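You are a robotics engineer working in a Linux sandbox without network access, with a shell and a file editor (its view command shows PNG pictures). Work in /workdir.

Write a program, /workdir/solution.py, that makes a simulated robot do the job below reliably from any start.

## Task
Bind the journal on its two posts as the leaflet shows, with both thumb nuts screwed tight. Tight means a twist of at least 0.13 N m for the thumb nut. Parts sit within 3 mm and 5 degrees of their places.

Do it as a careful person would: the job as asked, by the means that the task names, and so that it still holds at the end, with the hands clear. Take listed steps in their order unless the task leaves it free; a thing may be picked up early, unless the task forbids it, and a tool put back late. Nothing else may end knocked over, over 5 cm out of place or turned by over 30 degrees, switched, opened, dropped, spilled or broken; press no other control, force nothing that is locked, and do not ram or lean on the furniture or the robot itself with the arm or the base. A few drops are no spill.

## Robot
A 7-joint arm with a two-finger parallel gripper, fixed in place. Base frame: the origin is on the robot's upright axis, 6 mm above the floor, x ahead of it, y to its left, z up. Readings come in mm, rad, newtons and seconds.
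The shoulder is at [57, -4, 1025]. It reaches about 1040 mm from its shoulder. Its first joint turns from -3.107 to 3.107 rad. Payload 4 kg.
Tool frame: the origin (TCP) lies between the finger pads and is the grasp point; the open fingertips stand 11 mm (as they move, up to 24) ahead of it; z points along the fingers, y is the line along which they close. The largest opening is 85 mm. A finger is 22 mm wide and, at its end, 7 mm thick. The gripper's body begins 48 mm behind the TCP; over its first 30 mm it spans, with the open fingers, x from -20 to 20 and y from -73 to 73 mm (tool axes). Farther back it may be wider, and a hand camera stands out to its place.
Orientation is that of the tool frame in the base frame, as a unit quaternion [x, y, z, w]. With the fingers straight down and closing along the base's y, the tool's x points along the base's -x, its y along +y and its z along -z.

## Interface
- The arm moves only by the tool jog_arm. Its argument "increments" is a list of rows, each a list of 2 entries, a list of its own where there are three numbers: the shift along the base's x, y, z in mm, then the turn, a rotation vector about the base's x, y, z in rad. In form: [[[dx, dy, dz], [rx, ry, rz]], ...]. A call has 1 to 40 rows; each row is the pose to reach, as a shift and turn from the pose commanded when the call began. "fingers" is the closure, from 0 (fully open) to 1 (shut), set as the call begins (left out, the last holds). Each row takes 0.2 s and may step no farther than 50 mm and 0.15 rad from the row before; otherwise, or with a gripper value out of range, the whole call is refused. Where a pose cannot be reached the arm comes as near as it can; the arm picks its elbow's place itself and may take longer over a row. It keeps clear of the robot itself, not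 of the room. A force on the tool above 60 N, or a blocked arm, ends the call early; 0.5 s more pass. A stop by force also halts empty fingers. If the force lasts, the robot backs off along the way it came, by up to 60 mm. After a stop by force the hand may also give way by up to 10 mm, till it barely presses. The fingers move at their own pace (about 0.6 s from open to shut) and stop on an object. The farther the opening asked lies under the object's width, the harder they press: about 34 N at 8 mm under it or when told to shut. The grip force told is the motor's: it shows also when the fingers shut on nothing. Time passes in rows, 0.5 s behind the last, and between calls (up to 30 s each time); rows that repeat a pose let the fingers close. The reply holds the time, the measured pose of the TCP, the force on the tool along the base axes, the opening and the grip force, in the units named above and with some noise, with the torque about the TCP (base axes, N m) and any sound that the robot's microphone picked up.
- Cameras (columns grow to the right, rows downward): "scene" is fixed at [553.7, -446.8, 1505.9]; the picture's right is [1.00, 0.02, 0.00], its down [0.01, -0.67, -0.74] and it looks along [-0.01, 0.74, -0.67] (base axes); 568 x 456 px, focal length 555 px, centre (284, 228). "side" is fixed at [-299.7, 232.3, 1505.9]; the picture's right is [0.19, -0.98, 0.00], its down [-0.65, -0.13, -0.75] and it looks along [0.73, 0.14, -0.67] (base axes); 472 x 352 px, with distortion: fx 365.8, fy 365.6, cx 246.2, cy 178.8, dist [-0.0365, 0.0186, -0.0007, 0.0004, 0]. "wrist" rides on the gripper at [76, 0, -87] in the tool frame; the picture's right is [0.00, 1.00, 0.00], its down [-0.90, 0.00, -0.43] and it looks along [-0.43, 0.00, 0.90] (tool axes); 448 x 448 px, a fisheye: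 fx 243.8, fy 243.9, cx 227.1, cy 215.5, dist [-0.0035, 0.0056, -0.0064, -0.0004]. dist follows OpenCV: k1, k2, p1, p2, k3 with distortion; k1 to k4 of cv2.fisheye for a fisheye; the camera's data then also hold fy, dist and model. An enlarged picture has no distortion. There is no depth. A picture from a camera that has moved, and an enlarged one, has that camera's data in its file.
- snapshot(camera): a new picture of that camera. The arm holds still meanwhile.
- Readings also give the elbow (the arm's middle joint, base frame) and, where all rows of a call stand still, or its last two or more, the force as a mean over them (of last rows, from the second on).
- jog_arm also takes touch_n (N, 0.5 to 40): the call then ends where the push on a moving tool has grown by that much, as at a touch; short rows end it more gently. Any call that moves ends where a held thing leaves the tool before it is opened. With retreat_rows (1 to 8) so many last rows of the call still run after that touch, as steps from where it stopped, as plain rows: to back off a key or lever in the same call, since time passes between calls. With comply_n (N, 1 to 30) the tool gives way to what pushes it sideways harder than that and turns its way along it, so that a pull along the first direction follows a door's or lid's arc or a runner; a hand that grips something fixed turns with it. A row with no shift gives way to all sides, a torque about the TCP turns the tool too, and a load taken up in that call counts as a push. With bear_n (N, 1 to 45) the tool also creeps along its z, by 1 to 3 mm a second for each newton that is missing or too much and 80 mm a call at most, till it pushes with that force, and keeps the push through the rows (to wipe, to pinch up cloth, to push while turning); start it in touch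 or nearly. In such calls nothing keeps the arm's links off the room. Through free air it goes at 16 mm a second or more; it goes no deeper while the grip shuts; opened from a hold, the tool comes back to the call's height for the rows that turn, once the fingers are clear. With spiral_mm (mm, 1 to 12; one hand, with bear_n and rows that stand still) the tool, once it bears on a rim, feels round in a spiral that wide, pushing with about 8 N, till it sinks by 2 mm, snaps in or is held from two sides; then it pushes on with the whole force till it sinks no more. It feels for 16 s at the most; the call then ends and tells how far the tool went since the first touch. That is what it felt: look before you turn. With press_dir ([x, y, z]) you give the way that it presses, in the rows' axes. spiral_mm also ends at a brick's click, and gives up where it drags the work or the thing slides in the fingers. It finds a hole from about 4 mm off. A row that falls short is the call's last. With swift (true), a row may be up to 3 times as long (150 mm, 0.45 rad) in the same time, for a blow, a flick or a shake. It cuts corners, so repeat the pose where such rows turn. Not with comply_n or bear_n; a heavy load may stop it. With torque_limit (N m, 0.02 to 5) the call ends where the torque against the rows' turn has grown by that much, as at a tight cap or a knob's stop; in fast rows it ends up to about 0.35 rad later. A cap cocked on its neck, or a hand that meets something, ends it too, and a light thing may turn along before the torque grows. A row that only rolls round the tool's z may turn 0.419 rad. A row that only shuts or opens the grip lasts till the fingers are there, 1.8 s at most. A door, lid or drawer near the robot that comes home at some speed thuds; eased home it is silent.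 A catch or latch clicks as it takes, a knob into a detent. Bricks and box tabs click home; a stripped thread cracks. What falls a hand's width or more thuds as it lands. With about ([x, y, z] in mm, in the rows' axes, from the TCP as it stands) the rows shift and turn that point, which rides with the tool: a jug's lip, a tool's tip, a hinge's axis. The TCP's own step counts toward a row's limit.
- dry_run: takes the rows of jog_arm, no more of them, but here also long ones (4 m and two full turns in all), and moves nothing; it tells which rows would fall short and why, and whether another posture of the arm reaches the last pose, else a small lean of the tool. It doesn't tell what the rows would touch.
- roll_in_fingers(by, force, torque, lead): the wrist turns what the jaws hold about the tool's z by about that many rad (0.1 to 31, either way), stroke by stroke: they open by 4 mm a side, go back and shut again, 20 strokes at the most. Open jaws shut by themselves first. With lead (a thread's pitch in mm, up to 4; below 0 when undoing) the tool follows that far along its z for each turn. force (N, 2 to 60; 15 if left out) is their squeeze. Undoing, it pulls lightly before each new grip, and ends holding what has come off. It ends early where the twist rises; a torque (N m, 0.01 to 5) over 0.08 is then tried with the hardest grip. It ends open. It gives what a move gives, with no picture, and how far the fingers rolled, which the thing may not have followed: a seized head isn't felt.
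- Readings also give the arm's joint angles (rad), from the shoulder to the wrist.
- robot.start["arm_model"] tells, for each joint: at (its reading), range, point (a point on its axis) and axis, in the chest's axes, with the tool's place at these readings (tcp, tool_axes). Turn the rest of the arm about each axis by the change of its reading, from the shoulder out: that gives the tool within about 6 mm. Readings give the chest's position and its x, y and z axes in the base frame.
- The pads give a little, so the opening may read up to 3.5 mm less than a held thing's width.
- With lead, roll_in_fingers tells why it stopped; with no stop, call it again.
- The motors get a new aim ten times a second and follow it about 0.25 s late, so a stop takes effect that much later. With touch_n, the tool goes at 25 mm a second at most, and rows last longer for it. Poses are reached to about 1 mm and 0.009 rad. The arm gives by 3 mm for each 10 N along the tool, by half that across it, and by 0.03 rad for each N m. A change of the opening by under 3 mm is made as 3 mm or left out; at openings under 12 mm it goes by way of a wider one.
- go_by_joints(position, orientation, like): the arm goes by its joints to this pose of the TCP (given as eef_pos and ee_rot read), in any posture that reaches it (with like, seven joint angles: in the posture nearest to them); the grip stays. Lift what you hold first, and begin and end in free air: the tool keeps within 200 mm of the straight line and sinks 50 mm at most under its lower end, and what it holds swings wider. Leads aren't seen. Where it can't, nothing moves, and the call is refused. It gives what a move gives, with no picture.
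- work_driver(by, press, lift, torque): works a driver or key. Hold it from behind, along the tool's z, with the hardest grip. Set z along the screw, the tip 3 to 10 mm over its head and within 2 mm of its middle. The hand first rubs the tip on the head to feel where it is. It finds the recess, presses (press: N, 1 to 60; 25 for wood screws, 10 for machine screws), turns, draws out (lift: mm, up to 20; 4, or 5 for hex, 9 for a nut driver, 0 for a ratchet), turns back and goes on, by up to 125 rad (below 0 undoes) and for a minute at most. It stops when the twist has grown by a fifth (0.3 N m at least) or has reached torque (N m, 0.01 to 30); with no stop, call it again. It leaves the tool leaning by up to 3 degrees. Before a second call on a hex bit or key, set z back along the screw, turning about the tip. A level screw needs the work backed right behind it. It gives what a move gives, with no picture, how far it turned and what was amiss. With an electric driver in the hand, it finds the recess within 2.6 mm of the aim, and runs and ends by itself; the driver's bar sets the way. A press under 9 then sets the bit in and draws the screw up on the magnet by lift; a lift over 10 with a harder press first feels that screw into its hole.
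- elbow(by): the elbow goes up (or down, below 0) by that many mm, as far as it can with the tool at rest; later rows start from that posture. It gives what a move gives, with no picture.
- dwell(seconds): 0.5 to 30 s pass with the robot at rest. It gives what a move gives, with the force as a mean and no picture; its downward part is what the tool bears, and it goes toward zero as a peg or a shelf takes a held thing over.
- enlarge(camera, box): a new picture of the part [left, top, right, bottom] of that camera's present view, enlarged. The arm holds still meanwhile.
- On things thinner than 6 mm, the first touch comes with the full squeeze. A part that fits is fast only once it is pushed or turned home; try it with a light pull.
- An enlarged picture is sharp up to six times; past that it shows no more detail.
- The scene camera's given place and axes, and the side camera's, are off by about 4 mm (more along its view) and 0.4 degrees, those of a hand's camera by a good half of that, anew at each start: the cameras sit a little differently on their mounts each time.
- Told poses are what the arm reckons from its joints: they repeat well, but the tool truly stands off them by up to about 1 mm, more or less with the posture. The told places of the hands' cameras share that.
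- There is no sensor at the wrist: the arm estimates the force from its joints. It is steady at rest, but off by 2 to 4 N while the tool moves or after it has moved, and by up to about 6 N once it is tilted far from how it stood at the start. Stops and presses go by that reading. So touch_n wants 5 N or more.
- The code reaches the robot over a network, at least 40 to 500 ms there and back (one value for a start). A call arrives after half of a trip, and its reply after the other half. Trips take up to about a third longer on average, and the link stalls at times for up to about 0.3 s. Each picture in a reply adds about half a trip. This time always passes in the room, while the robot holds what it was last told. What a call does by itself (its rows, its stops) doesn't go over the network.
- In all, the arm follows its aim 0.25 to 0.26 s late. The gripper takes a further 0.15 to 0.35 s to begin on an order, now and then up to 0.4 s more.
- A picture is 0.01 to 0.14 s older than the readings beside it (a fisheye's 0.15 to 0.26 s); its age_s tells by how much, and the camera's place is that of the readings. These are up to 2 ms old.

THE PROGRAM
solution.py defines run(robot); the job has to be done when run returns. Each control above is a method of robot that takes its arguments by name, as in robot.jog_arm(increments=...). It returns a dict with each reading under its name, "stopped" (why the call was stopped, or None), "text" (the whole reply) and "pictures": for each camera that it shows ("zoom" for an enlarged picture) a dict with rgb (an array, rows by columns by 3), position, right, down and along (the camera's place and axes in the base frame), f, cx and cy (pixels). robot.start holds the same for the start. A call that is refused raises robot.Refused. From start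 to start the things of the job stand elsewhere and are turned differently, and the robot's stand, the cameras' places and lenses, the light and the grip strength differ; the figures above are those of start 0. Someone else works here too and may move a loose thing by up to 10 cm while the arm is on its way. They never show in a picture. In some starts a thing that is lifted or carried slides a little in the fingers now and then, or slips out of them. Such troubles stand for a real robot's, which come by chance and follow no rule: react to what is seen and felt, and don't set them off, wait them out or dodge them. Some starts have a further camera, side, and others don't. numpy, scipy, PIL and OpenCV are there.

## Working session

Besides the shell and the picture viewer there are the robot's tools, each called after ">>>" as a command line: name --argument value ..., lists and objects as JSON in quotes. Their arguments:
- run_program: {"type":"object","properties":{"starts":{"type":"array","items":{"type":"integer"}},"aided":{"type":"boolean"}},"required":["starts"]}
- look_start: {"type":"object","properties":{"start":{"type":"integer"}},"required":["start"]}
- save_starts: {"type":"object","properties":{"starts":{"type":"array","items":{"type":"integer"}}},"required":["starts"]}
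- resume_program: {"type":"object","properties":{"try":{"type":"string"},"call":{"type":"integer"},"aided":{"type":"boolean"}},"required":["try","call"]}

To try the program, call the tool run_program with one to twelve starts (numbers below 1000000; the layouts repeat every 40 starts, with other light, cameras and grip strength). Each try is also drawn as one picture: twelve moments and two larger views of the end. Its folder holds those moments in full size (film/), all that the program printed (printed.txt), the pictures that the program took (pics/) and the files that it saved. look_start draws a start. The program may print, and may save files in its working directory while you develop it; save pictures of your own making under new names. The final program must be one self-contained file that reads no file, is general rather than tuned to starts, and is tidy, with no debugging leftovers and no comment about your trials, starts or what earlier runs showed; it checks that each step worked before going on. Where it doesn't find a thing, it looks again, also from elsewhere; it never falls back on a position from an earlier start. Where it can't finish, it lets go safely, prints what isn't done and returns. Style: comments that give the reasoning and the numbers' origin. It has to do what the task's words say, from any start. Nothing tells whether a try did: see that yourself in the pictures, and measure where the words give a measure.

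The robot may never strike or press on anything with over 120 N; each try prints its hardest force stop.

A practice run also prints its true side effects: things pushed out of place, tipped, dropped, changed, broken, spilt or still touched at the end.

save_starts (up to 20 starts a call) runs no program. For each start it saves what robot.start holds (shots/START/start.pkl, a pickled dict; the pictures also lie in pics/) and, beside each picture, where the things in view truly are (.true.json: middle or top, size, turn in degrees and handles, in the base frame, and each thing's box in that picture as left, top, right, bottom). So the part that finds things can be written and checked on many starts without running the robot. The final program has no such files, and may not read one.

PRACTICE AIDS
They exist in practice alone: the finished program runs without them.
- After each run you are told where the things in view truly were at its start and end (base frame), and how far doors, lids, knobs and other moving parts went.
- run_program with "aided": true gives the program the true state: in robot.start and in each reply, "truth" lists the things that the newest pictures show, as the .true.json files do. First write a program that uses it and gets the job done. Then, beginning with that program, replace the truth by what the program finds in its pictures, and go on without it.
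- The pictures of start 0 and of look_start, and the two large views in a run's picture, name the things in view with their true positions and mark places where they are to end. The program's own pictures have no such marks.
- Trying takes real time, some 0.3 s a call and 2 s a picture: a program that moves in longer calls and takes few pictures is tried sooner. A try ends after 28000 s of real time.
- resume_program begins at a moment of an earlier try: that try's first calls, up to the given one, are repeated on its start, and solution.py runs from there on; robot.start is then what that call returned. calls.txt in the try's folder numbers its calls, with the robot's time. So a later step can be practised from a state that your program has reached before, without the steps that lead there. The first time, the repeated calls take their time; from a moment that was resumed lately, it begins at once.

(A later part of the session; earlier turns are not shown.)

```bash
cd /workdir; cat src/g_job.py
```

```text
# ----------------------------------------------------------------------------------------- the job

STEPS = [step for page in PAGES for step in
         [(page, None)] + [(NUT if page is PAGES[-1] else BEAD, post) for post in (0, 1)]]
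TOUCH = 8.0           # N; the force estimate wanders by up to 4 N while the tool moves
LIGHT_TOUCH = 6.0     # for short, slow moves
HINT, SURE = 12, 26   # evidence for a ring: marks and corners reach 20, a flat ring has 38 or more


@dataclass(eq=False)
class Load:
    """What the fingers hold."""
    kind: object
    width: float
    held: np.ndarray      # its pose in the tool frame

    @property
    def points(self):
        return apply(self.held, body_points(self.kind))

    @property
    def underside(self):
        return SHEET_THICKNESS if isinstance(self.kind, Page) else RING_HEIGHT / 2

    @property
    def holes(self):
        """Their lower mouths, in its own frame."""
        return at_height(HOLES if isinstance(self.kind, Page) else np.zeros((1, 2)), -self.underside)


@dataclass(eq=False)
class Grasp:
    tool: np.ndarray
    load: Load
    direct: bool          # whether the thing can go on the posts like this, without being set down


class Job:
    def __init__(self, robot):
        self.arm = Arm(robot)
        self.board = None   # pose
        self.leaflet = BEHIND_MAT  # its corners in the board frame, once it has been seen
        self.tips = None    # where the posts' tips were last seen; the journal has 2 mm of play in the jig
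        self.loose = []     # things known to lie about
        self.bound = []     # things on the posts
        self.load = None
        self.fumbles = []   # tool poses of grasps that have failed in this step

    # ------------------------------------------------------------------------------------ moving

    def terrain(self, margin):
        return Terrain(self.board, self.leaflet, self.tips, self.loose + self.bound, margin, (margin + 4,) * 2)

    def go(self, goal, pace=20, **options):
        """A straight move that has to arrive."""
        if not self.arm.move(goal, pace, **options):
            raise Setback(f"a move ended early ({self.arm.stopped or 'out of reach'})")

    def rise(self, by):
        self.go(shifted(self.arm.aim, Z * by))

    def travel(self, goal):
        """Go anywhere, no higher than needed, so that a part that slips doesn't fall far."""
        arm = self.arm
        way = arm.way_to(goal)
        poses = [way(share) for share in np.linspace(0, 1, 100)]
        lifts = np.zeros(len(poses))
        if self.board is not None:
            terrain = self.terrain(8)
            np.maximum(terrain.heights, 15, out=terrain.heights)  # a loose thing may have been moved
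            points = hand_points(round(arm.opening))
            points = np.r_[points, self.load.points] if self.load else points
            lifts = np.array([10 - terrain.clearance(pose, points) for pose in poses]).clip(0)
            # The arm cuts corners, so it rises 20 mm early and on a slope.
            swept = np.array([apply(pose, [[0, 0, 0], [90, 0, 0]]) for pose in poses])
            gone = np.r_[0, np.linalg.norm(np.diff(swept, axis=0), axis=2).max(1).cumsum()]
            lifts = (lifts - 0.7 * (np.abs(gone - gone[:, None]) - 20).clip(0)).max(1)
        path = [shifted(pose, Z * lift) for pose, lift in zip(poses, lifts)]
        if lifts[0] > 6:
            self.go(path[0], 30)
        if not arm.follow(path + [goal] * int(lifts[-1] <= 6), 35):
            raise Setback(f"a move ended early ({arm.stopped or 'out of reach'})")
        if lifts[-1] > 6:
            self.go(goal)

    def look_from(self, eye, target, out):
        """Bring the camera to the eye, with its axis on the target and the picture's top towards out,
        or as near to that as the joints allow. The fingers open, so that they hide little."""
        arm = self.arm
        for pull, roll in itertools.product(sorted(range(-200, 400, 20), key=abs), (0, 0.6, -0.6)):
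            place = eye - arm.outwards(eye) * pull
            along = unit(target - place)
            down = turn(along * roll) @ unit(along * (along @ out) - out)
            tool = pose_of(place, np.array([np.cross(down, along), down, along]).T) @ inverse(CAMERA_MOUNT)
            if arm.strain(tool) < 15:
                high_up = min(tool[2, 3], arm.aim[2, 3]) > target[2] + 250
                if not (high_up and arm.by_joints(tool)):
                    self.travel(tool)
                    arm.raise_elbow()
                arm.open_to(STROKE)
                return
        raise Setback("the camera can't be brought there")

    # ----------------------------------------------------------------------------------- finding

    def pages(self):
        return [thing for thing in self.loose + self.bound if isinstance(thing.kind, Page)]

    def find_board(self):
        """Find the jig from above, and calibrate the wrist camera on it."""
        arm = self.arm
        # The room's camera looks at the work; a table is about 750 mm high.
        scene = arm.robot.start["pictures"]["scene"]
        work = scene["position"] + scene["along"] * (755 - scene["position"][2]) / scene["along"][2]
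        for swivel in (0, 0.45, -0.45, 0.9, -0.9):
            out = turn(Z * swivel) @ arm.outwards(work)
            centre = np.array([*(arm.shoulder + out * 500)[:2], work[2]])
            self.board = None
            try:
                self.look_from(centre + Z * 470, centre - out * 150, out)
                score, board = find_jig(arm.picture_round(centre, 420), centre)
                if score > 0.5 and self.calibrate_on(board):
                    return
            except Setback as setback:
                print(f"Looking for the jig: {setback}.")
        raise GiveUp("the jig wasn't found")

    def calibrate_on(self, board):
        arm = self.arm
        views = [arm.picture_round(board[:3, 3], 120)]
        board = slide_model(views[0], jig_model, board, 12, blur=1.5)[1]
        self.set_board(fit_edges(views[0], jig_model, board, (6, 4, 2, 1), (9, 9, 20, 1e-4, 1e-4, 0.2)))
        if edge_support(views[0], jig_model, self.board) < 0.45:
            return False
        # Rolls show the camera's place across the tool, leans its place along it.
        out = arm.outwards(self.board[:3, 3])
        for roll, outward, sideways in ((0, 0, 0), (1.5, 0.1, 0.38), (1.5, 0.1, -0.38),
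                                        (0, 0.4, 0), (-1.5, 0.1, -0.38), (-1.5, 0.1, 0.38)):
            axes = fingers_down(np.arctan2(out[1], out[0]) + np.pi + roll, np.cross(out, Z) * outward + out * sideways)
            self.travel(pose_of(apply(self.board, [5, 0, 0]) - axes @ [30, 0, 150], axes))
            views.append(arm.picture(apply(self.board, at_height(JIG * 1.12, 0))))
        arm.correction, board, misfit = calibrate(views, self.board)
        self.set_board(board)
        return misfit < 0.8

    def set_board(self, pose):
        self.board, self.tips = pose, apply(pose, at_height(HOLES, POST_HEIGHT))

    def take_stock(self, kind):
        """Map the loose things anew, from over the board's front edge. If the thing wanted is missing,
        or any ring (a stray one might get buried in the stack), look harder from before and behind."""
        self.loose = []
        for y, aim, thorough in ((-135, -125, False), (-290, -90, True), (110, -70, True)):
            if self.lacks(kind, BEAD, NUT):
                self.survey(y, aim, thorough)

    def survey(self, y, aim, thorough):
        """Add to the map what shows from over either half of the board, looking from y to aim (in the
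        board frame). Only a thorough survey looks on top of the pages, in the jig and far out on the table."""
        hints = []
        half_width, back = (345, 320) if thorough else (285, 230)
        first = 200 if apply(inverse(self.board), self.arm.pose[:3, 3])[0] > 0 else -200
        out = self.board[:3, 1] * (-1 if aim > y + 100 else 1)  # this keeps the tool near plumb
        for x in (first, -first):
            try:
                self.look_from(apply(self.board, [x, y, 420]), apply(self.board, [x, aim, 0]), out)
            except Setback:
                continue
            if self.leaflet is BEHIND_MAT:
                corners = find_leaflet(self.arm.picture(apply(self.board, BEHIND_MAT * [1, 1, 0.4])), self.board)
                self.leaflet = BEHIND_MAT if corners is None else corners
            xs, ys = np.arange(x - half_width, x + half_width, 1.5), np.arange(TABLE_FRONT - 10, back, 1.5)
            quarters = [rectangle(a[0] - 10, a[-1] + 10, b[0] - 10, b[-1] + 10)
                        for a, b in itertools.product(np.array_split(xs, 2), np.array_split(ys, 2))]
            tiles = [self.arm.picture(apply(self.board, at_height(quarter, 0))) for quarter in quarters]
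            self.find_pages(tiles, xs[::2], ys[::2], thorough)
            hints += self.find_rings(tiles, xs, ys, thorough)
        self.arm.unfold()
        looked_at = []
        for ring in sorted(hints, key=lambda thing: -thing.evidence):
            if self.lacks(BEAD, NUT) and len(looked_at) < 8 and self.is_new(ring, looked_at):
                looked_at.append(ring)
                if self.look_at_face(ring) and self.is_new(ring):
                    self.loose.append(ring)

    def find_pages(self, tiles, xs, ys, thorough):
        frame = shifted(self.board, Z * 13)  # the height of an ornament on the board
        image, covered = top_view(tiles, frame, xs, ys)
        clues = [(score, page, apply(frame, [xs[column], ys[row], 0])) for page in PAGES
                 for score, row, column in peaks(ornament_scores(image, xs[1] - xs[0], page) * covered,
                                                 0.12 if thorough else 0.2, 2, 14)]
        for _, page, ornament in sorted(clues, key=lambda clue: -clue[0]):
            if any(thing.kind is page or (thing in self.loose and np.linalg.norm(
                    apply(inverse(thing.pose), ornament)[:2]) < 40) for thing in self.pages()):
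                continue
            view = self.arm.picture_round(ornament, 125 if thorough else 105)
            # A page that has slipped may lean on the stack, lie on it or hang on the posts, at any height.
            for heights in [(), (0, 25, 50, 75)] if near_jig(self.board, ornament) else [()]:
                pose = search_page(view, page, ornament, 12, [self.board[2, 3] + height for height in heights])
                if page_shows(view, page, pose, self.board):
                    self.loose.append(Thing(page, pose))
                    break

    def floors(self, view, point):
        """The heights in the board frame of what a ring that shows at this point could be lying on."""
        tops = [(self.board, BOARD), (shifted(self.board, Z * SHEET_THICKNESS), SHEET)]
        tops += [(pose_of(tip - Z * THREAD), polygon(1, 8)) for tip in self.tips]  # caught where the thread ends
        for page in self.pages():
            tops += [(page.pose, SHEET), (page.pose @ pose_of(Z * page.kind.height), page.kind.ornament)]
        heights = []
        for pose, outline in sorted(tops, key=lambda top: -top[0][2, 3]):
            middle = view.onto_plane(view.project(point), apply(pose, Z * RING_HEIGHT / 2), pose[:3, 2])
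            if inside(outline, apply(inverse(pose), middle), 10):
                heights.append(round(middle[2] - RING_HEIGHT / 2 - self.board[2, 3], 1))
            if inside(outline, apply(inverse(pose), middle), -10):
                return heights
        return heights + [TABLE_Z]

    def find_rings(self, tiles, xs, ys, thorough):
        """Map the rings that clearly lie flat, and return the hints of others."""
        frame = shifted(self.board, Z * 5)
        image, covered = top_view(tiles, frame, xs, ys)
        grid = np.dstack(np.meshgrid(xs, ys))
        free = covered & (grid[..., 1] > TABLE_FRONT + 4)
        skipped = [apply(self.board, self.leaflet)]  # its drawings would pass for rings
        if not thorough:
            skipped += [apply(page.pose, at_height(SHEET, 0)) for page in self.pages()]
            skipped += [apply(self.board, at_height(JIG, JIG_HEIGHT))]
        for corners in skipped:
            outline = apply(inverse(frame), tiles[0].onto_plane(tiles[0].project(corners), frame[:3, 3]))
            free &= ~inside(outline[:, :2], grid, 3)
        zooms, hints = [], []
        cell = xs[1] - xs[0]
        scores = np.maximum(blob_scores(image, cell), bore_scores(image, cell)) * free
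        for _, row, column in peaks(scores, 0.25, 60 if thorough else 28, 17 / cell):
            if not self.lacks(BEAD, NUT):
                break
            point = apply(frame, [xs[column], ys[row], 0])
            around = point + at_height(polygon(22, 8), 0)
            view = next((zoom for zoom in zooms if zoom.shows(around).all()), None)
            if view is None:
                view = self.arm.picture(around)
                zooms.append(view)
            ring = search_ring(view, point, self.board, self.floors(view, point), 7)
            if ring and ring.evidence > HINT and self.is_new(ring):
                clear = ring.evidence > SURE and abs(ring.pose[2, 2]) > 0.95 and not self.fumbled(ring)
                (self.loose if clear else hints).append(ring)
        return hints

    def is_new(self, ring, others=()):
        """Whether a ring is neither on the map, nor one of the others, nor in its place on a post."""
        local = apply(inverse(self.board), ring.pose[:3, 3])
        caught = ring.kind is BEAD and STEPS[len(self.bound)][0] is BEAD and local[2] > POST_HEIGHT - THREAD
        if np.linalg.norm(local[:2] - HOLES, axis=1).min() < 9 and not caught:
            return False
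        return all(np.linalg.norm((thing.pose - ring.pose)[:2, 3]) > 13
                   for thing in [*self.loose, *others] if isinstance(thing.kind, Ring))

    def fumbled(self, thing):
        return sum(np.linalg.norm((tool - thing.pose)[:2, 3]) < 20 for tool in self.fumbles)

    def lacks(self, *kinds):
        """Whether fewer things of one of these kinds are known than the steps to come need."""
        needed, known = [kind for kind, _ in STEPS[len(self.bound):]], [thing.kind for thing in self.loose]
        return any(known.count(kind) < needed.count(kind) for kind in kinds)

    def look_at_face(self, ring):
        """From above, a ring on its side is a mere rectangle, like many a mark. So look closely at its
        faces, first at the one that is turned away from the board, whose edge may hide the other."""
        point, axis = ring.pose[:3, 3], ring.pose[:3, 2]
        sides = [unit((way + 1e-3 * X) * [1, 1, 0]) for way in (axis, -axis) if way[2] > -0.2]
        for side in sorted(sides, key=lambda side: inside(BOARD, apply(inverse(self.board), point + 20 * side))):
            with suppress(Setback):
                self.look_from(point + 110 * side + 230 * Z, point, side)
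                if self.look_closely(ring):
< truncated lines 276-505 >
...out in the fingers")
        load.held = facing_hand(load.kind, inverse(tool) @ best[1])
        return view

    def let_go(self):
        self.arm.set_opening(self.load.width + PLAY)
        self.load = None

    def set_down(self):
        """Put the load on a free spot, from where it can be gripped square."""
        arm, load, avoid = self.arm, self.load, []
        for _ in range(3):
            tool = self.plan_spot(avoid)
            self.travel(shifted(tool, Z * 30))
            if arm.move(tool, 8, touch_n=TOUCH) or arm.pose[2, 3] < tool[2, 3] + 3 or not self.holding():
                break
            avoid.append(tool[:3, 3])
            self.rise(30)
        pose = arm.pose @ load.held
        self.let_go()
        self.rise(40)
        if isinstance(load.kind, Ring) and abs(pose[2, 2]) > 0.5:
            pose = pose_of([*pose[:2, 3], self.board[2, 3] + RING_HEIGHT / 2], self.board[:3, :3])
        self.loose.append(Thing(load.kind, pose, evidence=50))

    def find_tips(self, post):
        """Measure one post's tip, or both, in the arm's present reckoning. False unless all are seen."""
        wanted, seen = (0, 1) if post is None else (post,), {}
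        for index in wanted:
            guess = self.board @ pose_of([*HOLES[index], POST_HEIGHT])
            view = self.arm.picture_round(guess[:3, 3], 10)
            pose = slide_model(view, tip_model, guess, 5, blur=0.2)[1]
            pose = fit_edges(view, tip_model, pose, (0.6, 0.4, 0.3), (1, 1, 0.05, 1e-4, 1e-4, 1e-4))
            if edge_support(view, tip_model, pose, 0.2) > 0.45:
                seen[index] = pose[:2, 3] - self.tips[index, :2]
        if seen:  # a tip that isn't seen has moved like the other
            self.tips[:, :2] += np.array(list(seen.values()))
        return len(seen) == len(wanted)

    def carry_to_posts(self, post):
        """Bring the load beside the posts and measure their tips.

        The tool is already turned as it will be, and the camera as plumb over the tips as it can be
        with a clear view, so that the errors of the arm's reckoning and of the camera's mount drop out.
        """
        arm, load = self.arm, self.load
        tool = self.plan_threading(load, post, self.posts_terrain(post, LEEWAY), arm.aim, LEEWAY)[1]
        if tool is None:
            raise Setback(f"the {load.kind.name} can't be threaded in this grip")
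        tool = shifted(tool, Z * (self.tips[0, 2] + HOVER + 7 + load.underside - (tool @ load.held)[2, 3]))
        tips = self.tips if post is None else self.tips[[post]]
        shifts = at_height(grid_points(*[np.arange(-160, 161, 10)] * 2), 0)
        around = np.concatenate([tip + at_height(polygon(8, 8), 0) for tip in tips]) - shifts[:, None]
        camera, to_load = tool @ CAMERA_MOUNT, inverse(tool @ load.held)
        rays = unit(around - camera[:3, 3])
        behind_load = inside(SHEET if post is None else polygon(load.kind.radius, 8),
                             sight_crossings(apply(to_load, around), apply(to_load, camera[:3, 3])), 8)
        clear = past_hand(apply(inverse(tool), around), load.width) & ~behind_load & (rays @ camera[:3, 2] > 0.72)
        # Expected errors: the tips' height is known to 0.7 mm, and the reckoning drifts by 0.4 % of a move.
        errors = 0.7 * np.tan(np.arccos(-rays[..., 2])).max(1) + 0.004 * np.linalg.norm(shifts, axis=1)
        lookouts = (shifted(tool, shifts[index]) for index in np.argsort(errors) if clear[index].all())
        self.travel(next((pose for pose in lookouts if arm.posture(pose) is not None), tool))
        self.check_grip()
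        if not self.find_tips(post):
            raise Setback("the posts' tips aren't to be seen")

    def hole_offsets(self, post):
        """From the tips to the load's holes."""
        return apply(self.arm.pose @ self.load.held, self.load.holes) - (self.tips if post is None else self.tips[post])

    def over_tips(self, post, height):
        """The aim that puts the load level, with its holes this high over the tips."""
        part, seat = self.arm.pose @ self.load.held, self.seat(self.load.kind, post)
        axes = (seat if post is None else level(part))[:3, :3]  # a ring's turn about its bore is free
        goal = pose_of([*seat[:2, 3], self.tips[0, 2] + height + self.load.underside], axes)
        return goal @ inverse(part) @ self.arm.aim

    def line_up(self, post):
        """Bring the load's holes over the tips; it is measured again after each move, as it may slide."""
        # The arm's rounding leaves up to 0.7 mm; the posts' chamfers take 1.5 mm.
        for tolerance in (0.9, 0.9, 0.9, 1.1, 1.2, 1.3):
            self.measure_load()
            offsets = self.hole_offsets(post) - Z * HOVER
            if (np.linalg.norm(offsets[:, :2], axis=1).max() < tolerance and np.abs(offsets[:, 2]).max() < 1.5
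                    and angle_between((self.arm.pose @ self.load.held)[:3, 2], Z) < 3 * DEG):
                return
            self.go(self.over_tips(post, HOVER), 15)
        raise Setback(f"the {self.load.kind.name} can't be lined up with the posts")

    def feel_down(self, post, heights, shift, pace, touch):
        """Take the load through these heights over the tips, shifted sideways. False at a touch."""
        return self.arm.follow([shifted(self.over_tips(post, height), shift) for height in heights], pace, touch_n=touch)

    def enter(self, post, shift):
        """Lower the load over the tips. A miss swivels it in the fingers before much force is felt,
        so the camera has to confirm it."""
        height = 3 - THREAD
        arrived = self.feel_down(post, (HOVER / 2, height), shift, 3, TOUCH)
        self.measure_load()
        return arrived and self.hole_offsets(post)[:, 2].max() < height + 2.5

    def pass_step(self, post, release):
        """Where the thread ends, a hole catches on the post unless it is central to half a millimetre.
        A caught load is at a known height to the tips, so one view then gives its offset precisely."""
        arm, load = self.arm, self.load
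        for shift in tries_round(4, 0.6):
            self.feel_down(post, (1.5 - THREAD, max(-5 - THREAD, release - 1)), shift, 1.5, LIGHT_TOUCH)
            eye = self.measure_load().eye
            part, excess = arm.pose @ load.held, self.hole_offsets(post)[:, 2] + THREAD
            if excess.max() < -1.5:
                return True
            if abs(excess.mean()) < 2:
                ray = apply(part, load.holes).mean(0) - eye
                load.held = inverse(arm.pose) @ shifted(part, -excess.mean() * ray / ray[2])
                self.find_tips(post)
        return False

    def slide_home(self, post, release):
        """Take the load down the posts to the height of release. It isn't drawn off again if it sticks:
        a hole that is pulled up a post may jam and lift the journal out of the jig."""
        arm = self.arm
        for attempt in range(3):
            height = self.hole_offsets(post)[:, 2].mean()
            if height < release + (2 if attempt else 1) or not self.holding():
                return
            if attempt:
                if not self.bound:  # the first page has met a rail, so it takes the journal to the jig's middle
                    self.set_board(self.board)
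                height += 2
                arm.follow([shifted(arm.aim, Z * 2), self.over_tips(post, height)], 1.5, touch_n=TOUCH)
            rest = height - release - 0.5
            arm.move(shifted(arm.aim, -Z * rest), 8 if rest > 10 else 2, touch_n=TOUCH)

    def thread(self, post):
        """Put the load on the posts, lower it to its seat, let go and see that it lies there."""
        arm, load = self.arm, self.load
        for shift in tries_round(2, 0.8):
            self.carry_to_posts(post)
            self.line_up(post)
            above = arm.aim
            release = self.seat(load.kind, post)[2, 3] - load.underside - self.tips[0, 2]
            release += self.shortfall(load, self.over_tips(post, release), self.posts_terrain(post, LEEWAY), LEEWAY)
            if release > -THREAD - 2:
                raise Setback(f"the {load.kind.name} has slid too far in the fingers")
            if self.enter(post, shift) and self.pass_step(post, release):
                break
            self.check_grip()
            self.rise(above[2, 3] - arm.aim[2, 3])
        else:
            raise Setback(f"the {load.kind.name} doesn't go on the posts")
        self.slide_home(post, release)
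        self.let_go()
        self.rise(above[2, 3] + 8 - arm.aim[2, 3])
        if not self.is_seated(load.kind, post, self.find_on_posts(load.kind, post)):
            raise Setback(f"the {load.kind.name} isn't in its place")

    def start_nut(self, post):
        """Set the nut on the thread, some 5 mm down the post, and give it half a turn."""
        self.carry_to_posts(post)
        for shift in tries_round(1, 0.8):  # off centre, it catches on the chamfer after 1 or 2 mm
            self.line_up(post)
            self.feel_down(post, (HOVER / 2, -THREAD), shift, 1.5, LIGHT_TOUCH)
            self.measure_load()
            tilt = angle_between((self.arm.pose @ self.load.held)[:3, 2], Z)
            if self.hole_offsets(post)[0, 2] < -3.5 and tilt < 6 * DEG:
                break
        else:
            raise Setback("the nut doesn't sit square on the post")
        self.arm.roll(3, TIGHT)
        self.load = None

    def tighten(self, post):
        """Run down the nut that is on a post, till it lies on the cover and the twist has risen."""
        arm, twisted = self.arm, False
        for call in range(10):  # it takes six turns, and a call makes about two and a half
            nut = self.find_on_posts(NUT, post)
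            if nut is None:
                raise Setback("the nut isn't to be seen on its post")
            if twisted and self.is_seated(NUT, post, nut):
                return self.rise(40)
            # The hand gives way while it rolls, so it is set back on the nut's axis each time.
            self.go(self.nut_grip(nut, yaw_and_lean(arm.aim[:3, :3])[0]), 8, touch_n=TOUCH)
            if twisted:  # hard before it is down: it is cocked, and half a turn back frees it
                arm.roll(-3, 3 * TIGHT)
            # Ask for half as much again, as the twist is an estimate; for less only if the pads slip first.
            twisted = arm.roll(31, (1.55 if call < 5 else 1.15) * TIGHT)
        raise GiveUp("a nut doesn't come tight")

    @staticmethod
    def nut_grip(nut, yaw):
        return pose_of(nut[:3, 3] + Z * (fingertip_z(2 * NUT.radius) + 2 - RING_HEIGHT / 2), fingers_down(yaw))

    def find_on_posts(self, kind, post):
        """The pose of a thing of this kind on or just over its seat, seen from where the hand is; or None."""
        seat, model = self.seat(kind, post), model_of(kind)
        view = self.arm.picture(apply(seat, body_points(kind) * (1.2 if isinstance(kind, Page) else 2.2)))
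        pose = slide_model(view, model, seat, 6 if kind is NUT else 3, blur=0.6)[1]
        pose = fit_edges(view, model, pose, (2, 1, 0.6, 0.4), (3, 3, 1 if kind is BEAD else 3, 0.03, 0.03, 0.03))
        found = (page_shows(view, kind, pose, self.board) if isinstance(kind, Page)
                 else edge_support(view, model, pose, 0.4) > 0.6)
        return pose if found and np.linalg.norm((pose - seat)[:2, 3]) < 5 else None

    def is_seated(self, kind, post, pose):
        """The cover and the nuts can stick 3 mm over their seats, the other parts only much higher."""
        return pose is not None and pose[2, 3] - self.seat(kind, post)[2, 3] < (2 if kind in (PAGES[-1], NUT) else 3)

    # --------------------------------------------------------------------------------- the steps

    def empty_hand(self):
        """After a setback: what is still held goes to a free spot."""
        self.arm.jog([self.arm.aim] * 2)
        if self.holding():
            self.arm.move(shifted(self.arm.aim, Z * 25))
            with suppress(Setback):
                self.measure_load()
            self.set_down()
        elif self.load:
            self.let_go()

    def inspect(self, kind, post):
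        """Look from either side for this step's thing on its seat: it may have fallen into place."""
        middle, across = self.seat(kind, post)[:3, 3], self.board[:3, 1]
        for side in (-70, 70):
            self.look_from(middle + self.board[:3, :3] @ [side, -50, 260 + self.board[2, 3] - middle[2]],
                           middle - 60 * across, across)
            pose = self.find_on_posts(kind, post)
            if pose is not None:
                return pose
        return None

    def recover(self, kind, post):
        """Get an empty hand and a true map again. Returns whether that has finished the step."""
        self.empty_hand()
        pose = self.inspect(kind, post)
        if kind is NUT and pose is not None:
            grips_above = [shifted(self.nut_grip(pose, yaw * DEG), Z * 22) for yaw in range(0, 360, 30)]
            self.arm.set_opening(2 * NUT.radius + PLAY)
            self.travel(min(grips_above, key=self.arm.strain))
            self.tighten(post)
            return True
        if self.is_seated(kind, post, pose):
            return True
        self.take_stock(kind)
        return False

    def add(self, kind, post):
        """One step of the leaflet."""
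        troubled, self.fumbles = False, []
        for _ in range(12):
            try:
                if troubled and self.recover(kind, post):
                    break
                troubled = False
                if not self.pick(kind, post):
                    self.set_down()
                elif kind is NUT:
                    self.start_nut(post)
                    self.tighten(post)
                    break
                else:
                    self.thread(post)
                    break
            except (Setback, self.arm.robot.Refused) as setback:
                print(f"Part {len(self.bound) + 1}: {setback}.")
                troubled = True
        else:
            raise GiveUp(f"the {kind.name} couldn't be put on")
        self.bound.append(Thing(kind, self.seat(kind, post)))

    def withdraw(self):
        """Leave nothing in the fingers, and lift the hand clear of the work."""
        arm = self.arm
        with suppress(Setback, GiveUp, arm.robot.Refused):
            self.empty_hand()
        if self.holding():
            arm.move(shifted(arm.aim, -Z * 150), 8, touch_n=TOUCH)
            self.let_go()
        arm.move(shifted(arm.aim, Z * 100))


def run(robot):
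    job = Job(robot)
    try:
        job.find_board()
        for kind, post in STEPS:
            job.add(kind, post)
        print("The journal is bound and both nuts are tight.")
    except (GiveUp, robot.Refused) as reason:
        missing = ", ".join(kind.name for kind, _ in STEPS[len(job.bound):])
        print(f"Stopped, as {reason}. Not done: {missing}.")
    job.withdraw()
```

```bash
cd /workdir; sed -n 270,510p src/g_job.py
```

```text
        point, axis = ring.pose[:3, 3], ring.pose[:3, 2]
        sides = [unit((way + 1e-3 * X) * [1, 1, 0]) for way in (axis, -axis) if way[2] > -0.2]
        for side in sorted(sides, key=lambda side: inside(BOARD, apply(inverse(self.board), point + 20 * side))):
            with suppress(Setback):
                self.look_from(point + 110 * side + 230 * Z, point, side)
                if self.look_closely(ring):
                    return True
        return False

    def choose(self, kind, post):
        """The handiest loose thing of a kind that can be gripped. One that lies on a page goes first,
        and nothing is put on the posts while one lies astray on the journal."""
        def lies_on(thing, pages):
            return any(inside(SHEET, apply(inverse(page.pose), thing.pose[:3, 3]), 2)
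                       for page in pages if isinstance(page.kind, Page))

        def cost(thing):
            return (np.linalg.norm((thing.pose - self.board)[:2, 3]) + 500 * (abs(thing.pose[2, 2]) < 0.95)
                    + 300 * self.fumbled(thing) - 5000 * lies_on(thing, self.loose))

        for fresh in (False, True):
            if fresh:
                self.take_stock(kind)
            things = sorted((thing for thing in self.loose if thing.kind is kind), key=cost)
            for thing in [thing for thing in things if lies_on(thing, self.bound)] or things:
                grasp = self.plan_grasp(thing, post)
                if grasp:
                    return thing, grasp
        raise GiveUp(f"no {kind.name} was found that can be gripped")

    def look_closely(self, thing):
        """Measure a thing anew from just above it. False if it isn't there."""
        if isinstance(thing.kind, Page):
            view = self.arm.picture(apply(thing.pose, at_height(SHEET * 1.25, 0)))
            guess = slide_model(view, page_model(thing.kind), thing.pose, 10, thing.pose[:3, 2], 1.5)[1]
            pose = fit_page(view, thing.kind, guess)
            if not page_shows(view, thing.kind, pose, self.board):
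                pose = search_page(view, thing.kind, apply(thing.pose, [ORNAMENT_X, 0, thing.kind.height]), 20)
                if not page_shows(view, thing.kind, pose, self.board):
                    return False
            thing.pose = pose
            return True
        point, board = thing.pose[:3, 3], self.board
        for reach in (7, 22):
            view = self.arm.picture_round(point, reach + 19)
            if not inside(BOARD, apply(inverse(board), point), -20):
                board = fit_edges(view, board_model, self.board, (3, 1.5, 0.8), (2, 2, 0.01, 1e-5, 1e-5, 1e-5))
            found = search_ring(view, point, board, self.floors(view, point), reach)
            if found and found.evidence > SURE:
                thing.kind, thing.pose, thing.evidence, thing.board = found.kind, found.pose, found.evidence, board
                return True
        return False

    # ---------------------------------------------------------------------------------- planning

    def seat(self, kind, post):
        """Where the next thing of this kind belongs."""
        pages = sum(isinstance(thing.kind, Page) for thing in self.bound)
        layers = SHEET_THICKNESS + pages * (SHEET_THICKNESS + RING_HEIGHT)  # up to the top of the rings
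        if isinstance(kind, Ring):
            return pose_of(self.tips[post] + Z * (layers - RING_HEIGHT / 2 - POST_HEIGHT), self.board[:3, :3])
        across = unit(self.tips[1] - self.tips[0])
        spine = pose_of(self.tips.mean(0), np.array([np.cross(across, Z), across, Z]).T)
        return spine @ pose_of([-HOLES[0, 0], 0, layers + SHEET_THICKNESS - POST_HEIGHT])

    def posts_terrain(self, post, leeway=0):
        """A ring's own post passes between the fingers."""
        margins = [1.5 if index == post else 6 - leeway for index in (0, 1)]
        return Terrain(self.board, self.leaflet, self.tips, self.bound, 2 - leeway / 2, margins)

    def shortfall(self, load, tool, terrain, leeway):
        """How far above this tool pose the hand has to let go to stay clear; infinite if that won't do.
        Plans keep a reserve, which the leeway gives up once the load is in the fingers."""
        skew, off_axis = angle_between(load.held[:3, 2], -Z) / DEG, np.hypot(*load.held[:2, 3])
        if skew > 16 + 5 * leeway or (load.kind is NUT and max(skew - 3, off_axis - 1) > leeway):
            return np.inf  # a nut is turned by rolling the tool, so it has to be held coaxially
        short = max(0.0, 1 - terrain.hand_clearance(tool, load.width))
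        # The palm keeps the lowest beads off their seats; past the thread they slide down by themselves.
        may_fall = self.tips[0, 2] - 2 * THREAD - (tool @ load.held)[2, 3] if load.kind is BEAD else 0
        return short if short <= max(may_fall, 0) + leeway else np.inf

    def plan_threading(self, load, post, terrain, since, leeway=0):
        """A cost, and the tool pose with the load on its seat; infinite if it can't get there."""
        seat = self.seat(load.kind, post)
        is_page = isinstance(load.kind, Page)
        options = []
        for yaw in [0] if is_page else np.arange(0, 360, 15) * DEG:
            tool = nudged(seat, [0, 0, 0, 0, 0, yaw]) @ inverse(load.held)
            options.append((self.arm.strain(shifted(tool, Z * (self.tips[0, 2] - seat[2, 3] + 20)), since), tool))
        hidden = (~past_hand(apply(load.held, at_height(HOLES, 0)), load.width)).sum() if is_page else 0
        best = np.inf, None
        for cost, tool in sorted(options, key=lambda option: option[0]):
            if cost < best[0] and self.arm.posture(tool) is not None:
                cost += 8 * hidden + 0.3 * self.shortfall(load, tool, terrain, leeway)
                best = min(best, (cost, tool), key=lambda option: option[0])
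        return best

    def plan_grasp(self, thing, post):
        """The best grasp, if there is any. In a tight place, less room and a smaller hold have to do."""
        return self.best_grasp(thing, post, 2.5, 3.5) or self.best_grasp(thing, post, 1.0, 1.5)

    def best_grasp(self, thing, post, margin, least_overlap):
        board = self.board if thing.board is None else thing.board
        others = [other for other in self.loose + self.bound if other is not thing]
        terrain = Terrain(board, self.leaflet, self.tips, others, margin, (margin, margin))
        at_posts = self.posts_terrain(post)
        if isinstance(thing.kind, Page):
            terrain.add_thing(thing, 0, ornament=False)
        best = np.inf, None
        for cost, axes, offset, width, middle, line in sorted(grasp_options(thing), key=lambda option: option[0]):
            if cost >= best[0]:
                break
            tool = pose_of(middle - axes @ [offset, 0, fingertip_z(width) - 6], axes)
            cost += self.arm.strain(shifted(tool, Z * LOOK))
            cost += 10 * sum(np.linalg.norm((tool - failed)[:3, 3]) < 20 and abs(tool[:3, 1] @ failed[:3, 1]) > 0.9
                             for failed in self.fumbles)
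            if cost >= best[0] or self.arm.posture(tool) is None:
                continue
            tool = shifted(tool, Z * max(0.0, GAP - terrain.hand_clearance(tool, width)))
            overlap = pad_overlap(tool, width, middle, line)
            cost += 2 * max(0.0, 7 - overlap)
            if overlap < least_overlap or cost >= best[0]:
                continue
            load = Load(thing.kind, width, facing_hand(thing.kind, inverse(tool) @ thing.pose))
            threading = self.plan_threading(load, post, at_posts, tool)[0]
            detour = 25 + release_attitude(load.kind, load.held, width)[0] if threading > 25 else np.inf
            if cost + min(threading, detour) < best[0]:
                best = cost + min(threading, detour), Grasp(tool, load, threading < detour)
        return best[1]

    def plan_spot(self, avoid):
        """A tool pose that sets the load down on a free part of the board, within easy reach."""
        load, arm = self.load, self.arm
        is_page = isinstance(load.kind, Page)
        attitude = release_attitude(load.kind, load.held, load.width)[1]
        terrain, roomy = self.terrain(3), self.terrain(6 if is_page else 22)
        spots = at_height(grid_points(np.arange(-345, 346, 15), np.arange(-135, 136, 15)), 0)
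        spots = spots[(roomy.under(spots) <= 0) & (is_page | inside(BOARD, spots, -45))]
        places = apply(self.board, spots)
        costs = (0.01 * np.linalg.norm((places - arm.pose[:3, 3])[:, :2], axis=1)
                 + 0.03 * np.abs(np.linalg.norm((places - arm.shoulder)[:, :2], axis=1) - 500)
                 + 10 * (self.terrain(36).under(spots) > 0))  # room for the open fingers at any roll
        for place in avoid:
            costs[np.linalg.norm((places - place)[:, :2], axis=1) < 60] = np.inf
        best = np.inf, None
        for index, yaw in itertools.product(np.argsort(costs), np.arange(0, 360, 15) * DEG):
            if costs[index] + 1 >= best[0]:
                break
            axes = turn(Z * yaw) @ attitude
            tool = pose_of(places[index] - axes @ load.held[:3, 3], axes)
            points = apply(terrain.to_board @ tool, load.points)
            if is_page and roomy.under(points).max() > 0:
                continue
            lift = max(0.5 - points[:, 2].min(), GAP - (apply(tool, hand_points(round(load.width)))
                                                       - self.board[:3, 3])[:, 2].min())
            tool = shifted(tool, Z * lift)
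            cost = costs[index] + arm.strain(tool)
            if is_page:  # it is to be taken up again with the camera on the side of the holes
                cost += arm.strain(pose_of(tool[:3, 3], fingers_down(heading(axes @ load.held[:3, :3]))), tool)
            if cost < best[0] and terrain.hand_clearance(tool, load.width) > 0.5:
                best = cost, tool
        if best[1] is None:
            raise GiveUp(f"there is no room to set the {load.kind.name} down")
        return best[1]

    # ---------------------------------------------------------------------------------- handling

    def pick(self, kind, post):
        """Take up a thing of this kind. Returns whether it can go straight on the posts."""
        thing, grasp = self.choose(kind, post)
        try:
            grasp = self.approach(thing, grasp, post)
            self.grip(thing, grasp)
        except Setback:
            self.fumbles.append(grasp.tool)
            raise
        return grasp.direct

    def approach(self, thing, grasp, post):
        """Look at a thing from just over its grasp, and return the grasp for where it really is."""
        kind = thing.kind
        for _ in range(3):
            self.arm.open_to(grasp.load.width + PLAY)
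            self.travel(shifted(grasp.tool, Z * LOOK))
            found = self.look_closely(thing) or (isinstance(kind, Ring) and self.look_at_face(thing))
            if not found or thing.kind is not kind:
                raise Setback(f"the {kind.name} isn't where it was seen")
            before, grasp = grasp.tool, self.plan_grasp(thing, post)
            if grasp is None:
                raise Setback(f"there is no room to grip the {kind.name}")
            step = inverse(before) @ grasp.tool
            if np.linalg.norm(step[:3, 3]) < 15 and np.linalg.norm(turn_vector(step[:3, :3])) < 0.3:
                break  # the look was taken from near enough to hold for this grasp
        return grasp

    def grip(self, thing, grasp):
        arm = self.arm
        arm.open_to(grasp.load.width + PLAY)
        self.travel(shifted(grasp.tool, Z * 40))
        if not arm.move(grasp.tool, 8, touch_n=TOUCH) and np.linalg.norm((arm.pose - grasp.tool)[:3, 3]) > 2.5:
            raise Setback(f"the hand met something on its way down to the {thing.kind.name}")
        arm.set_opening(0)
        self.loose.remove(thing)
        self.load = Load(thing.kind, grasp.load.width, facing_hand(thing.kind, inverse(arm.pose) @ thing.pose))
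        self.check_grip()
        self.rise(30)
        if self.load.width > RING_HEIGHT:  # else the pads hide it
            self.measure_load()

    def holding(self):
        return self.load is not None and self.arm.opening > self.load.width - 6

    def check_grip(self):
        """The opening may read up to 3.5 mm less than the width held."""
        if not self.holding() or self.arm.opening > self.load.width + 2.5:
            raise Setback(f"the {self.load.kind.name} isn't in the fingers as planned")

    def measure_load(self):
        """See how the load sits in the fingers: it can slide along the pads and swivel between them."""
        self.check_grip()
        load, tool = self.load, self.arm.pose
        is_page = isinstance(load.kind, Page)
        model = sheet_model if is_page else ring_model(load.kind)
        view = self.arm.picture(apply(tool @ load.held, body_points(load.kind) * (1.15 if is_page else 1.9)))
        pivot = pose_of([0, 0, fingertip_z(load.width) - 4])
        best = 0.0, None
        for swivel in np.array([0, 10, -10, 22, -22, 36, -36]) * DEG:
            guess = tool @ nudged(pivot, [0, 0, 0, 0, swivel, 0]) @ inverse(pivot) @ load.held
            guess = slide_model(view, model, guess, 7, tool[:3, 2], 1.0 if is_page else 0.5)[1]
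            pose = fit_edges(view, model, guess, (4, 2, 1, 0.7) if is_page else (2, 1, 0.6, 0.4),
                             (4, 1, 2, 0.04, 0.2, 0.05), tool[:3, :3])
            best = max(best, (edge_support(view, model, pose, 0.35), pose), key=lambda fit: fit[0])
            if best[0] > 0.75:
                break
        if best[0] < 0.45:
            raise Setback(f"the {load.kind.name} can't be made out in the fingers")
        load.held = facing_hand(load.kind, inverse(tool) @ best[1])
        return view

    def let_go(self):
        self.arm.set_opening(self.load.width + PLAY)
```

```bash
cd /workdir; cat src/d_find.py
```

```text
# ------------------------------------------------------------------------------ finding the things

ON_A_FLOOR = (3, 3, 0.1, 0.005, 0.005, 0.2)  # the slack of what can only slide and turn
LEANING = (3, 3, 0.5, 0.2, 0.2, 0.2)


def panel_model(_eye):
    return outline_edges(PANEL, PANEL_Z, 3, darker=1)


def jig_model(eye):
    return np.r_[panel_model(eye), with_shaded_wall(outline_edges(JIG, JIG_HEIGHT, 4), eye)]


BOARD_EDGES = outline_edges(BOARD, 0, 2)


def board_model(eye):
    return with_shaded_wall(BOARD_EDGES, eye)


def wall_outlines(radius, heights, eye):
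    """The two lines where an upright cylinder's wall turns out of sight."""
    spread = np.arccos(min(1.0, radius / max(np.hypot(*eye[:2]), 1e-6)))
    sides = [unit(turn(Z * angle) @ (eye * [1, 1, 0])) * radius for angle in (-spread, spread)]
    return np.array([[*(side + Z * z), *Z, 0] for side in sides for z in heights]).reshape(-1, 7)


def tip_model(eye):
    """A post's flat tip, the far side of its chamfer and the outlines of the thread below."""
    shoulder = circle_edges(-1.4 * Z, POST_RADIUS, 20)
    length = int(9 * np.linalg.norm(unit(eye)[:2]))
    return np.r_[circle_edges(np.zeros(3), TIP_RADIUS, 24), shoulder[wall_in_sight(shoulder, eye) < 0],
                 wall_outlines(POST_RADIUS, np.linspace(-2, -9, length), eye)]


SHEET_EDGES = np.concatenate([outline_edges(SHEET, 0, 4)]
                             + [circle_edges([*hole, 0], -HOLE_RADIUS, 14) for hole in HOLES])
SEAM_EDGES = np.array([edge for edge in outline_edges(PRINT, 0, 5) if edge[0] == PRINT[0, 0]])


def sheet_model(eye):
    return np.r_[with_shaded_wall(SHEET_EDGES, eye), SEAM_EDGES]


@lru_cache(None)
def page_model(page):
    top = outline_edges(page.ornament, page.height - BEVEL, 3)
    return lambda eye: np.r_[sheet_model(eye), with_shaded_wall(top, eye)]


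@lru_cache(None)
def ring_model(ring):
    top = Z * RING_HEIGHT / 2
    rim, foot = circle_edges(top, ring.radius, 40), circle_edges(-top, ring.radius, 40)
    bore = circle_edges(top, -ring.bore, 14)

    def model(eye):
        flip = np.array([1, 1, 1] if eye[2] > 0 else [1, -1, -1])  # a ring's two faces are alike
        eye = eye * flip
        facing = wall_in_sight(rim, eye) > 0.1  # else the foot can't be told from the rim
        face = np.r_[rim, bore] if unit(eye - top)[2] > 0.12 else rim[facing]
        heights = np.linspace(-4, 4, int(7 * np.linalg.norm(unit(eye)[:2])))
        return np.r_[face, foot[facing], wall_outlines(ring.radius, heights, eye)] * [*flip, *flip, 1]
    return model


def model_of(kind):
    return page_model(kind) if isinstance(kind, Page) else ring_model(kind)


def find_jig(view, centre):
    """A score and the board's rough pose: a light frame round an orange panel on dark green, on grey."""
    cell, origin = 4.0, np.array([-68.0, -88.0])
    template = np.full((45, 35, 3), 110, np.float32)
    for outline, colour in ((JIG, (215, 170, 140)), (SHEET, (45, 60, 45)), (PANEL, (210, 135, 75))):
        cv2.fillPoly(template, [np.round((outline - origin) / cell * 16).astype(np.int32)], colour, shift=4)
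    steps = np.arange(-480, 481, cell)
    image, valid = view.from_above(pose_of(centre), steps, steps)
    image[~valid] = 110
    best = 0.0, None
    for yaw in np.arange(0, 360, 6) * DEG:
        frame = pose_of(centre, turn(Z * yaw))
        pixels = (np.dstack(np.meshgrid(steps, steps)) @ frame[:2, :2].T - steps[0]) / cell
        scores = cv2.matchTemplate(sample(image, pixels), template, cv2.TM_CCOEFF_NORMED)
        _, score, _, corner = cv2.minMaxLoc(scores)
        if score > best[0]:
            best = score, frame @ pose_of([*(steps[list(corner)] - origin), 0])
    return best


def find_leaflet(view, board):
    """The leaflet's corners in the board frame, by its foot and its sides; None if they don't show.
    The search keeps behind the cutting mat, whose edge would pass for the foot."""
    edges = outline_edges(LEAFLET, 0, 6)
    edges = edges[edges[:, 1] < 150]
    edges[:, :3], edges[:, 3:6] = apply(LEAFLET_SLOPE, edges[:, :3]), apply(LEAFLET_SLOPE, edges[:, 3:6])

    def model(_eye):
        return edges

    guesses = [board @ pose_of([x, 270, TABLE_Z], turn(Z * yaw * DEG)) for x in (-60, 0, 60) for yaw in range(-16, 17, 2)]
    pose = max((slide_model(view, model, guess, 35, blur=3) for guess in guesses), key=lambda trial: trial[0])[1]
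    pose = fit_edges(view, model, pose, (8, 5, 3), (9, 9, *ON_A_FLOOR[2:]))
    if edge_support(view, model, pose, 2) * view.shows(apply(pose, edges[:, :3])).mean() < 0.85:
        return None
    return apply(inverse(board) @ pose @ LEAFLET_SLOPE, at_height(LEAFLET, 0))


def calibrate(views, board):
    """The camera's true mount and the board's pose, from pictures of the panel taken from all sides.
    Returns both, and the misfit that is left in mm."""
    corners = at_height(PANEL, PANEL_Z)
    seen = []
    for view in views:
        pose = slide_model(view, panel_model, board, 12, blur=1.0)[1]
        pose = fit_edges(view, panel_model, pose, (3, 1.5, 0.8), (9, 9, 9, 0.005, 0.005, 0.03))
        if edge_support(view, panel_model, pose) > 0.7:
            seen.append((view, view.project(apply(pose, corners))))
    if len(seen) < len(views) - 1:
        return np.eye(4), board, np.inf

    def poses(numbers):
        return nudged(np.eye(4), numbers[:6]), nudged(level(board), [*numbers[6:9], 0, 0, numbers[9]])

    def misfit(numbers):
        correction, frame = poses(numbers)
        errors = []
        for view, pixels in seen:
            view.pose = view.told @ correction
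            errors.append((view.project(apply(frame, corners)) - pixels) * view.pixel_size(frame[:3, 3]))
        # The mount is said to be off by some 3 mm and 0.004 rad; a corner is found to 0.15 mm.
        return np.r_[np.ravel(errors), 0.15 * numbers[:3] / 3, 0.15 * numbers[3:6] / 0.004]

    best = least_squares(misfit, np.zeros(10), x_scale="jac", loss="soft_l1", f_scale=0.3)
    return *poses(best.x), float(np.sqrt(np.mean(best.fun ** 2)))


def top_view(views, frame, xs, ys):
    """One picture from above out of several, the sharpest on top, and where it is valid."""
    image, covered = np.zeros((len(ys), len(xs), 3), np.float32), np.zeros((len(ys), len(xs)), bool)
    for view in sorted(views, key=lambda view: view.f):
        part, valid = view.from_above(frame, xs, ys)
        image[valid | ~covered] = part[valid | ~covered]
        covered |= valid
    return image, covered


def peaks(score, least, count, spacing):
    """The (value, row, column) of the highest values, at least spacing cells apart."""
    score = np.float32(score)
    for _ in range(count):
        row, column = np.unravel_index(score.argmax(), score.shape)
        if score[row, column] < least:
            return
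        yield score[row, column], row, column
        cv2.circle(score, (int(column), int(row)), int(spacing), 0, -1)


def likeness(colours, colour):
    """1 for the same colour. Brightness may differ by half and the ratios of colours by a third."""
    ratios = np.log((np.asarray(colours) + 10) / (np.asarray(colour) + 10))
    brightness = ratios.mean(-1, keepdims=True)
    return np.exp(-(brightness[..., 0] / 0.7) ** 2 - (((ratios - brightness) / 0.3) ** 2).sum(-1))


def ornament_scores(image, cell, page):
    """How much each place in a picture from above looks like the ornament amid the page's print."""
    steps = np.arange(-int(36 / cell), int(36 / cell) + 1) * cell
    distance = np.hypot(*np.meshgrid(steps, steps))
    middle, around = np.float32(distance < 14), np.float32((distance > 24) & (distance < 34))
    printed, ornament = (likeness(image, colour) for colour in page.colours)
    return (cv2.filter2D(printed, -1, around / around.sum())
            * np.sqrt(cv2.filter2D(np.clip(ornament - printed, 0, 1), -1, middle / middle.sum()).clip(0)))


def fit_page(view, page, guess, reaches=(4, 2.5, 1.5, 1)):
    """The pose of a page that lies about as guessed."""
    return fit_edges(view, page_model(page), guess, reaches, (9, 9, 9, 0.1, 0.1, 0.1))


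def search_page(view, page, ornament, reach, floors=()):
    """The same from the rough place of its ornament alone. A page lies flat, or tilts by some 15 degrees
    on the board's edge. With floors (base heights) it may stand on one of them, propped up at any angle."""
    top, yaws = np.array([ORNAMENT_X, 0, page.height]), [turn(Z * yaw * DEG) for yaw in range(0, 360, 8)]
    guesses = [(ornament, turn(lean) @ yaw) for lean in [np.zeros(3), *at_height(polygon(15 * DEG, 6), 0)]
               for yaw in yaws]
    tilts = [np.zeros(3)] + [edge * tilt * DEG for edge in (X, Y, -X, -Y) for tilt in (12, 25, 38, 50, 62)]
    for floor, yaw, tilt in itertools.product(floors, yaws, tilts):
        rotation = yaw @ turn(tilt)
        height = floor + ((top - at_height(SHEET, -SHEET_THICKNESS)) @ rotation[2]).max()
        guesses.append((view.onto_plane(view.project(ornament), Z * height), rotation))
    trials = sorted((slide_model(view, page_model(page), pose_of(place - rotation @ top, rotation), reach, blur=2.0)
                     for place, rotation in guesses if rotation[:, 2] @ unit(view.eye - place) > 0.3),
                    key=lambda trial: -trial[0])
    return max((fit_page(view, page, pose, (6, 4, 2.5, 1.5, 1)) for _, pose in trials[:40 if floors else 8]),
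               key=lambda pose: edge_support(view, page_model(page), pose, 0.5))


def ornament_support(view, page, pose, tolerance):
    return edge_support(view, lambda _: outline_edges(page.ornament, page.height - BEVEL, 3), pose, tolerance)


def page_kind(view, pose):
    """Which page lies at this pose. Colours shift with the light, so the ornament's outline counts for more."""
    def match(page):
        middle = page.ornament.mean(0)
        spots = (at_height(polygon(32, 24, middle), 0), at_height(polygon(10, 12, middle), page.height))
        colours = [np.median(view.colours(view.project(apply(pose, points)), 2), 0) for points in spots]
        return (likeness(colours[0], page.colours[0]) * np.sqrt(likeness(colours[1], page.colours[1]))
                * (ornament_support(view, page, pose, 0.7) + 0.1) ** 3)
    return max(PAGES, key=match)


def near_jig(board, point):
    """Whether a page with its middle or its ornament at this point can be touching the jig."""
    return inside(JIG, apply(inverse(board), point), 90)


def page_shows(view, page, pose, board):
    """Whether this page lies at this pose. At the jig, the sheet below may bear out most of its edges,
    and the paper's grain nearly half of its ornament's, so more is asked there."""
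    support = edge_support(view, page_model(page), pose, 0.5)
    ornament = max(ornament_support(view, page, pose, tolerance) for tolerance in (0.7, 1.0))
    return (support > 0.58 and page_kind(view, pose) is page
            and (support + ornament > 1.25 or not near_jig(board, pose[:3, 3])))


def blob_scores(image, cell):
    """How much a ring-sized patch differs from what lies left and right of it. The board's long
    edges, the mat and the table's grain all run along x, so they drop out."""
    image = np.log(cv2.GaussianBlur(image, (0, 0), 1.0 / cell) + 15)
    offsets = np.round(np.r_[-45:-12:4, 13:46:4] / cell).astype(int)
    columns = np.arange(image.shape[1])
    background = np.median([image[:, np.clip(columns + offset, 0, columns[-1])] for offset in offsets], axis=0)
    differs = np.clip(np.linalg.norm(image - background, axis=2) / 0.35, 0, 1)
    return cv2.GaussianBlur(differs, (0, 0), 4 / cell) - cv2.GaussianBlur(differs, (0, 0), 12 / cell)


def bore_scores(image, cell):
    """How much darker a spot is than all that lies 6 mm from it, as a flat ring's bore is."""
    light = np.log(cv2.GaussianBlur(image.mean(2), (0, 0), 1.0 / cell) + 15)
    around = [np.roll(light, offset, (0, 1)) for offset in np.round(polygon(6 / cell, 8)).astype(int)]
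    return np.min(around, axis=0) - light


def seen_past_board(model, pose, board):
    """The model without what the board hides of a thing on the table."""
    to_board = inverse(board) @ pose

    def visible(eye):
        rows = model(eye)
        points, eye = apply(to_board, rows[:, :3]), apply(to_board, eye)
        return rows[(points[:, 2] > -1) | ~inside(BOARD, sight_crossings(points, eye), 1.0)]
    return visible


def ring_evidence(view, model, pose):
    """The length of edge in mm that the model explains, less some for what it wrongly foretells."""
    rows, pixels, normals = edge_pixels(view, model, pose)
    if len(rows) < 12:
        return 0.0
    red, green, _ = np.median(view.colours(0.7 * pixels + 0.3 * pixels.mean(0)), 0)
    if red < 0.85 * green:  # neither wood nor brass, but a square of the cutting mat's grid
        return 0.0
    size = view.pixel_size(pose[:3, 3])
    lengths = np.linalg.norm(view.project(apply(pose, rows[:, :3] + 1.4 * rows[:, 3:6])) - pixels, axis=1) * size
    distance, contrast = seek_edges(view, pixels, normals, rows[:, 6], max(2.0, 1.5 / size))
    aligned = (unit(sample(view.edge_field(0.35 / size), pixels)) * doubled(normals)).sum(1).clip(0)
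    hits = np.exp(-(distance / max(0.8, 0.45 / size)) ** 2) * np.clip(contrast / 0.08, 0, 1) * aligned
    return float(((hits - 0.3) * lengths).sum())


def search_ring(view, point, board, floors, reach):
    """The best account of a ring in the direction of a point, on one of the floors (heights in the
    board frame): bead or nut; flat, on its side, or leaning against something. None if there is none."""
    def resting(ring, floor, pose):
        upright = min(1.0, abs(pose[2, 2]))
        height = floor + ring.radius * np.sqrt(1 - upright ** 2) + RING_HEIGHT / 2 * upright
        return pose_of(view.onto_plane(view.project(pose[:3, 3]), board[:3, 3] + Z * height), pose[:3, :3])

    def possible(floor, pose):
        local = apply(inverse(board), pose[:3, 3])
        if floor == TABLE_Z:
            return not inside(BOARD, local, 2.5)
        return floor != 0 or (inside(BOARD, local, 2.5) and not inside(JIG, local, 2.5))

    def best_of(attitudes):
        trials = []
        for ring, floor, (tilt, yaw) in itertools.product((BEAD, NUT), floors, attitudes):
            pose = resting(ring, floor, pose_of(point, board[:3, :3] @ turn(Z * yaw) @ turn(Y * tilt)))
            agreement, pose = slide_model(view, ring_model(ring), pose, reach, blur=0.7)
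            if possible(floor, pose):
                trials.append((agreement, ring, floor, pose, 0 < tilt < 90 * DEG))
        things = []
        for _, ring, floor, pose, leaning in sorted(trials, key=lambda trial: -trial[0])[:6]:
            model = seen_past_board(ring_model(ring), pose, board)
            for reaches in ((2, 1.4), (1, 0.7)):
                pose = resting(ring, floor, fit_edges(view, model, pose, reaches, LEANING if leaning else ON_A_FLOOR))
            if possible(floor, pose):  # a leaning ring has more freedom to fit, which is held against it
                things.append(Thing(ring, pose, ring_evidence(view, model, pose) - 5 * leaning))
        return things

    found = best_of([(0, 0)])
    if not any(thing.evidence > 38 for thing in found):  # three quarters of a flat ring's edges
        found += best_of([(90 * DEG, yaw * DEG) for yaw in range(0, 180, 15)])
        found += best_of([(tilt * DEG, yaw * DEG) for tilt in (20, 45, 65) for yaw in range(0, 360, 30)])
    return max(found, key=lambda thing: thing.evidence, default=None)
```

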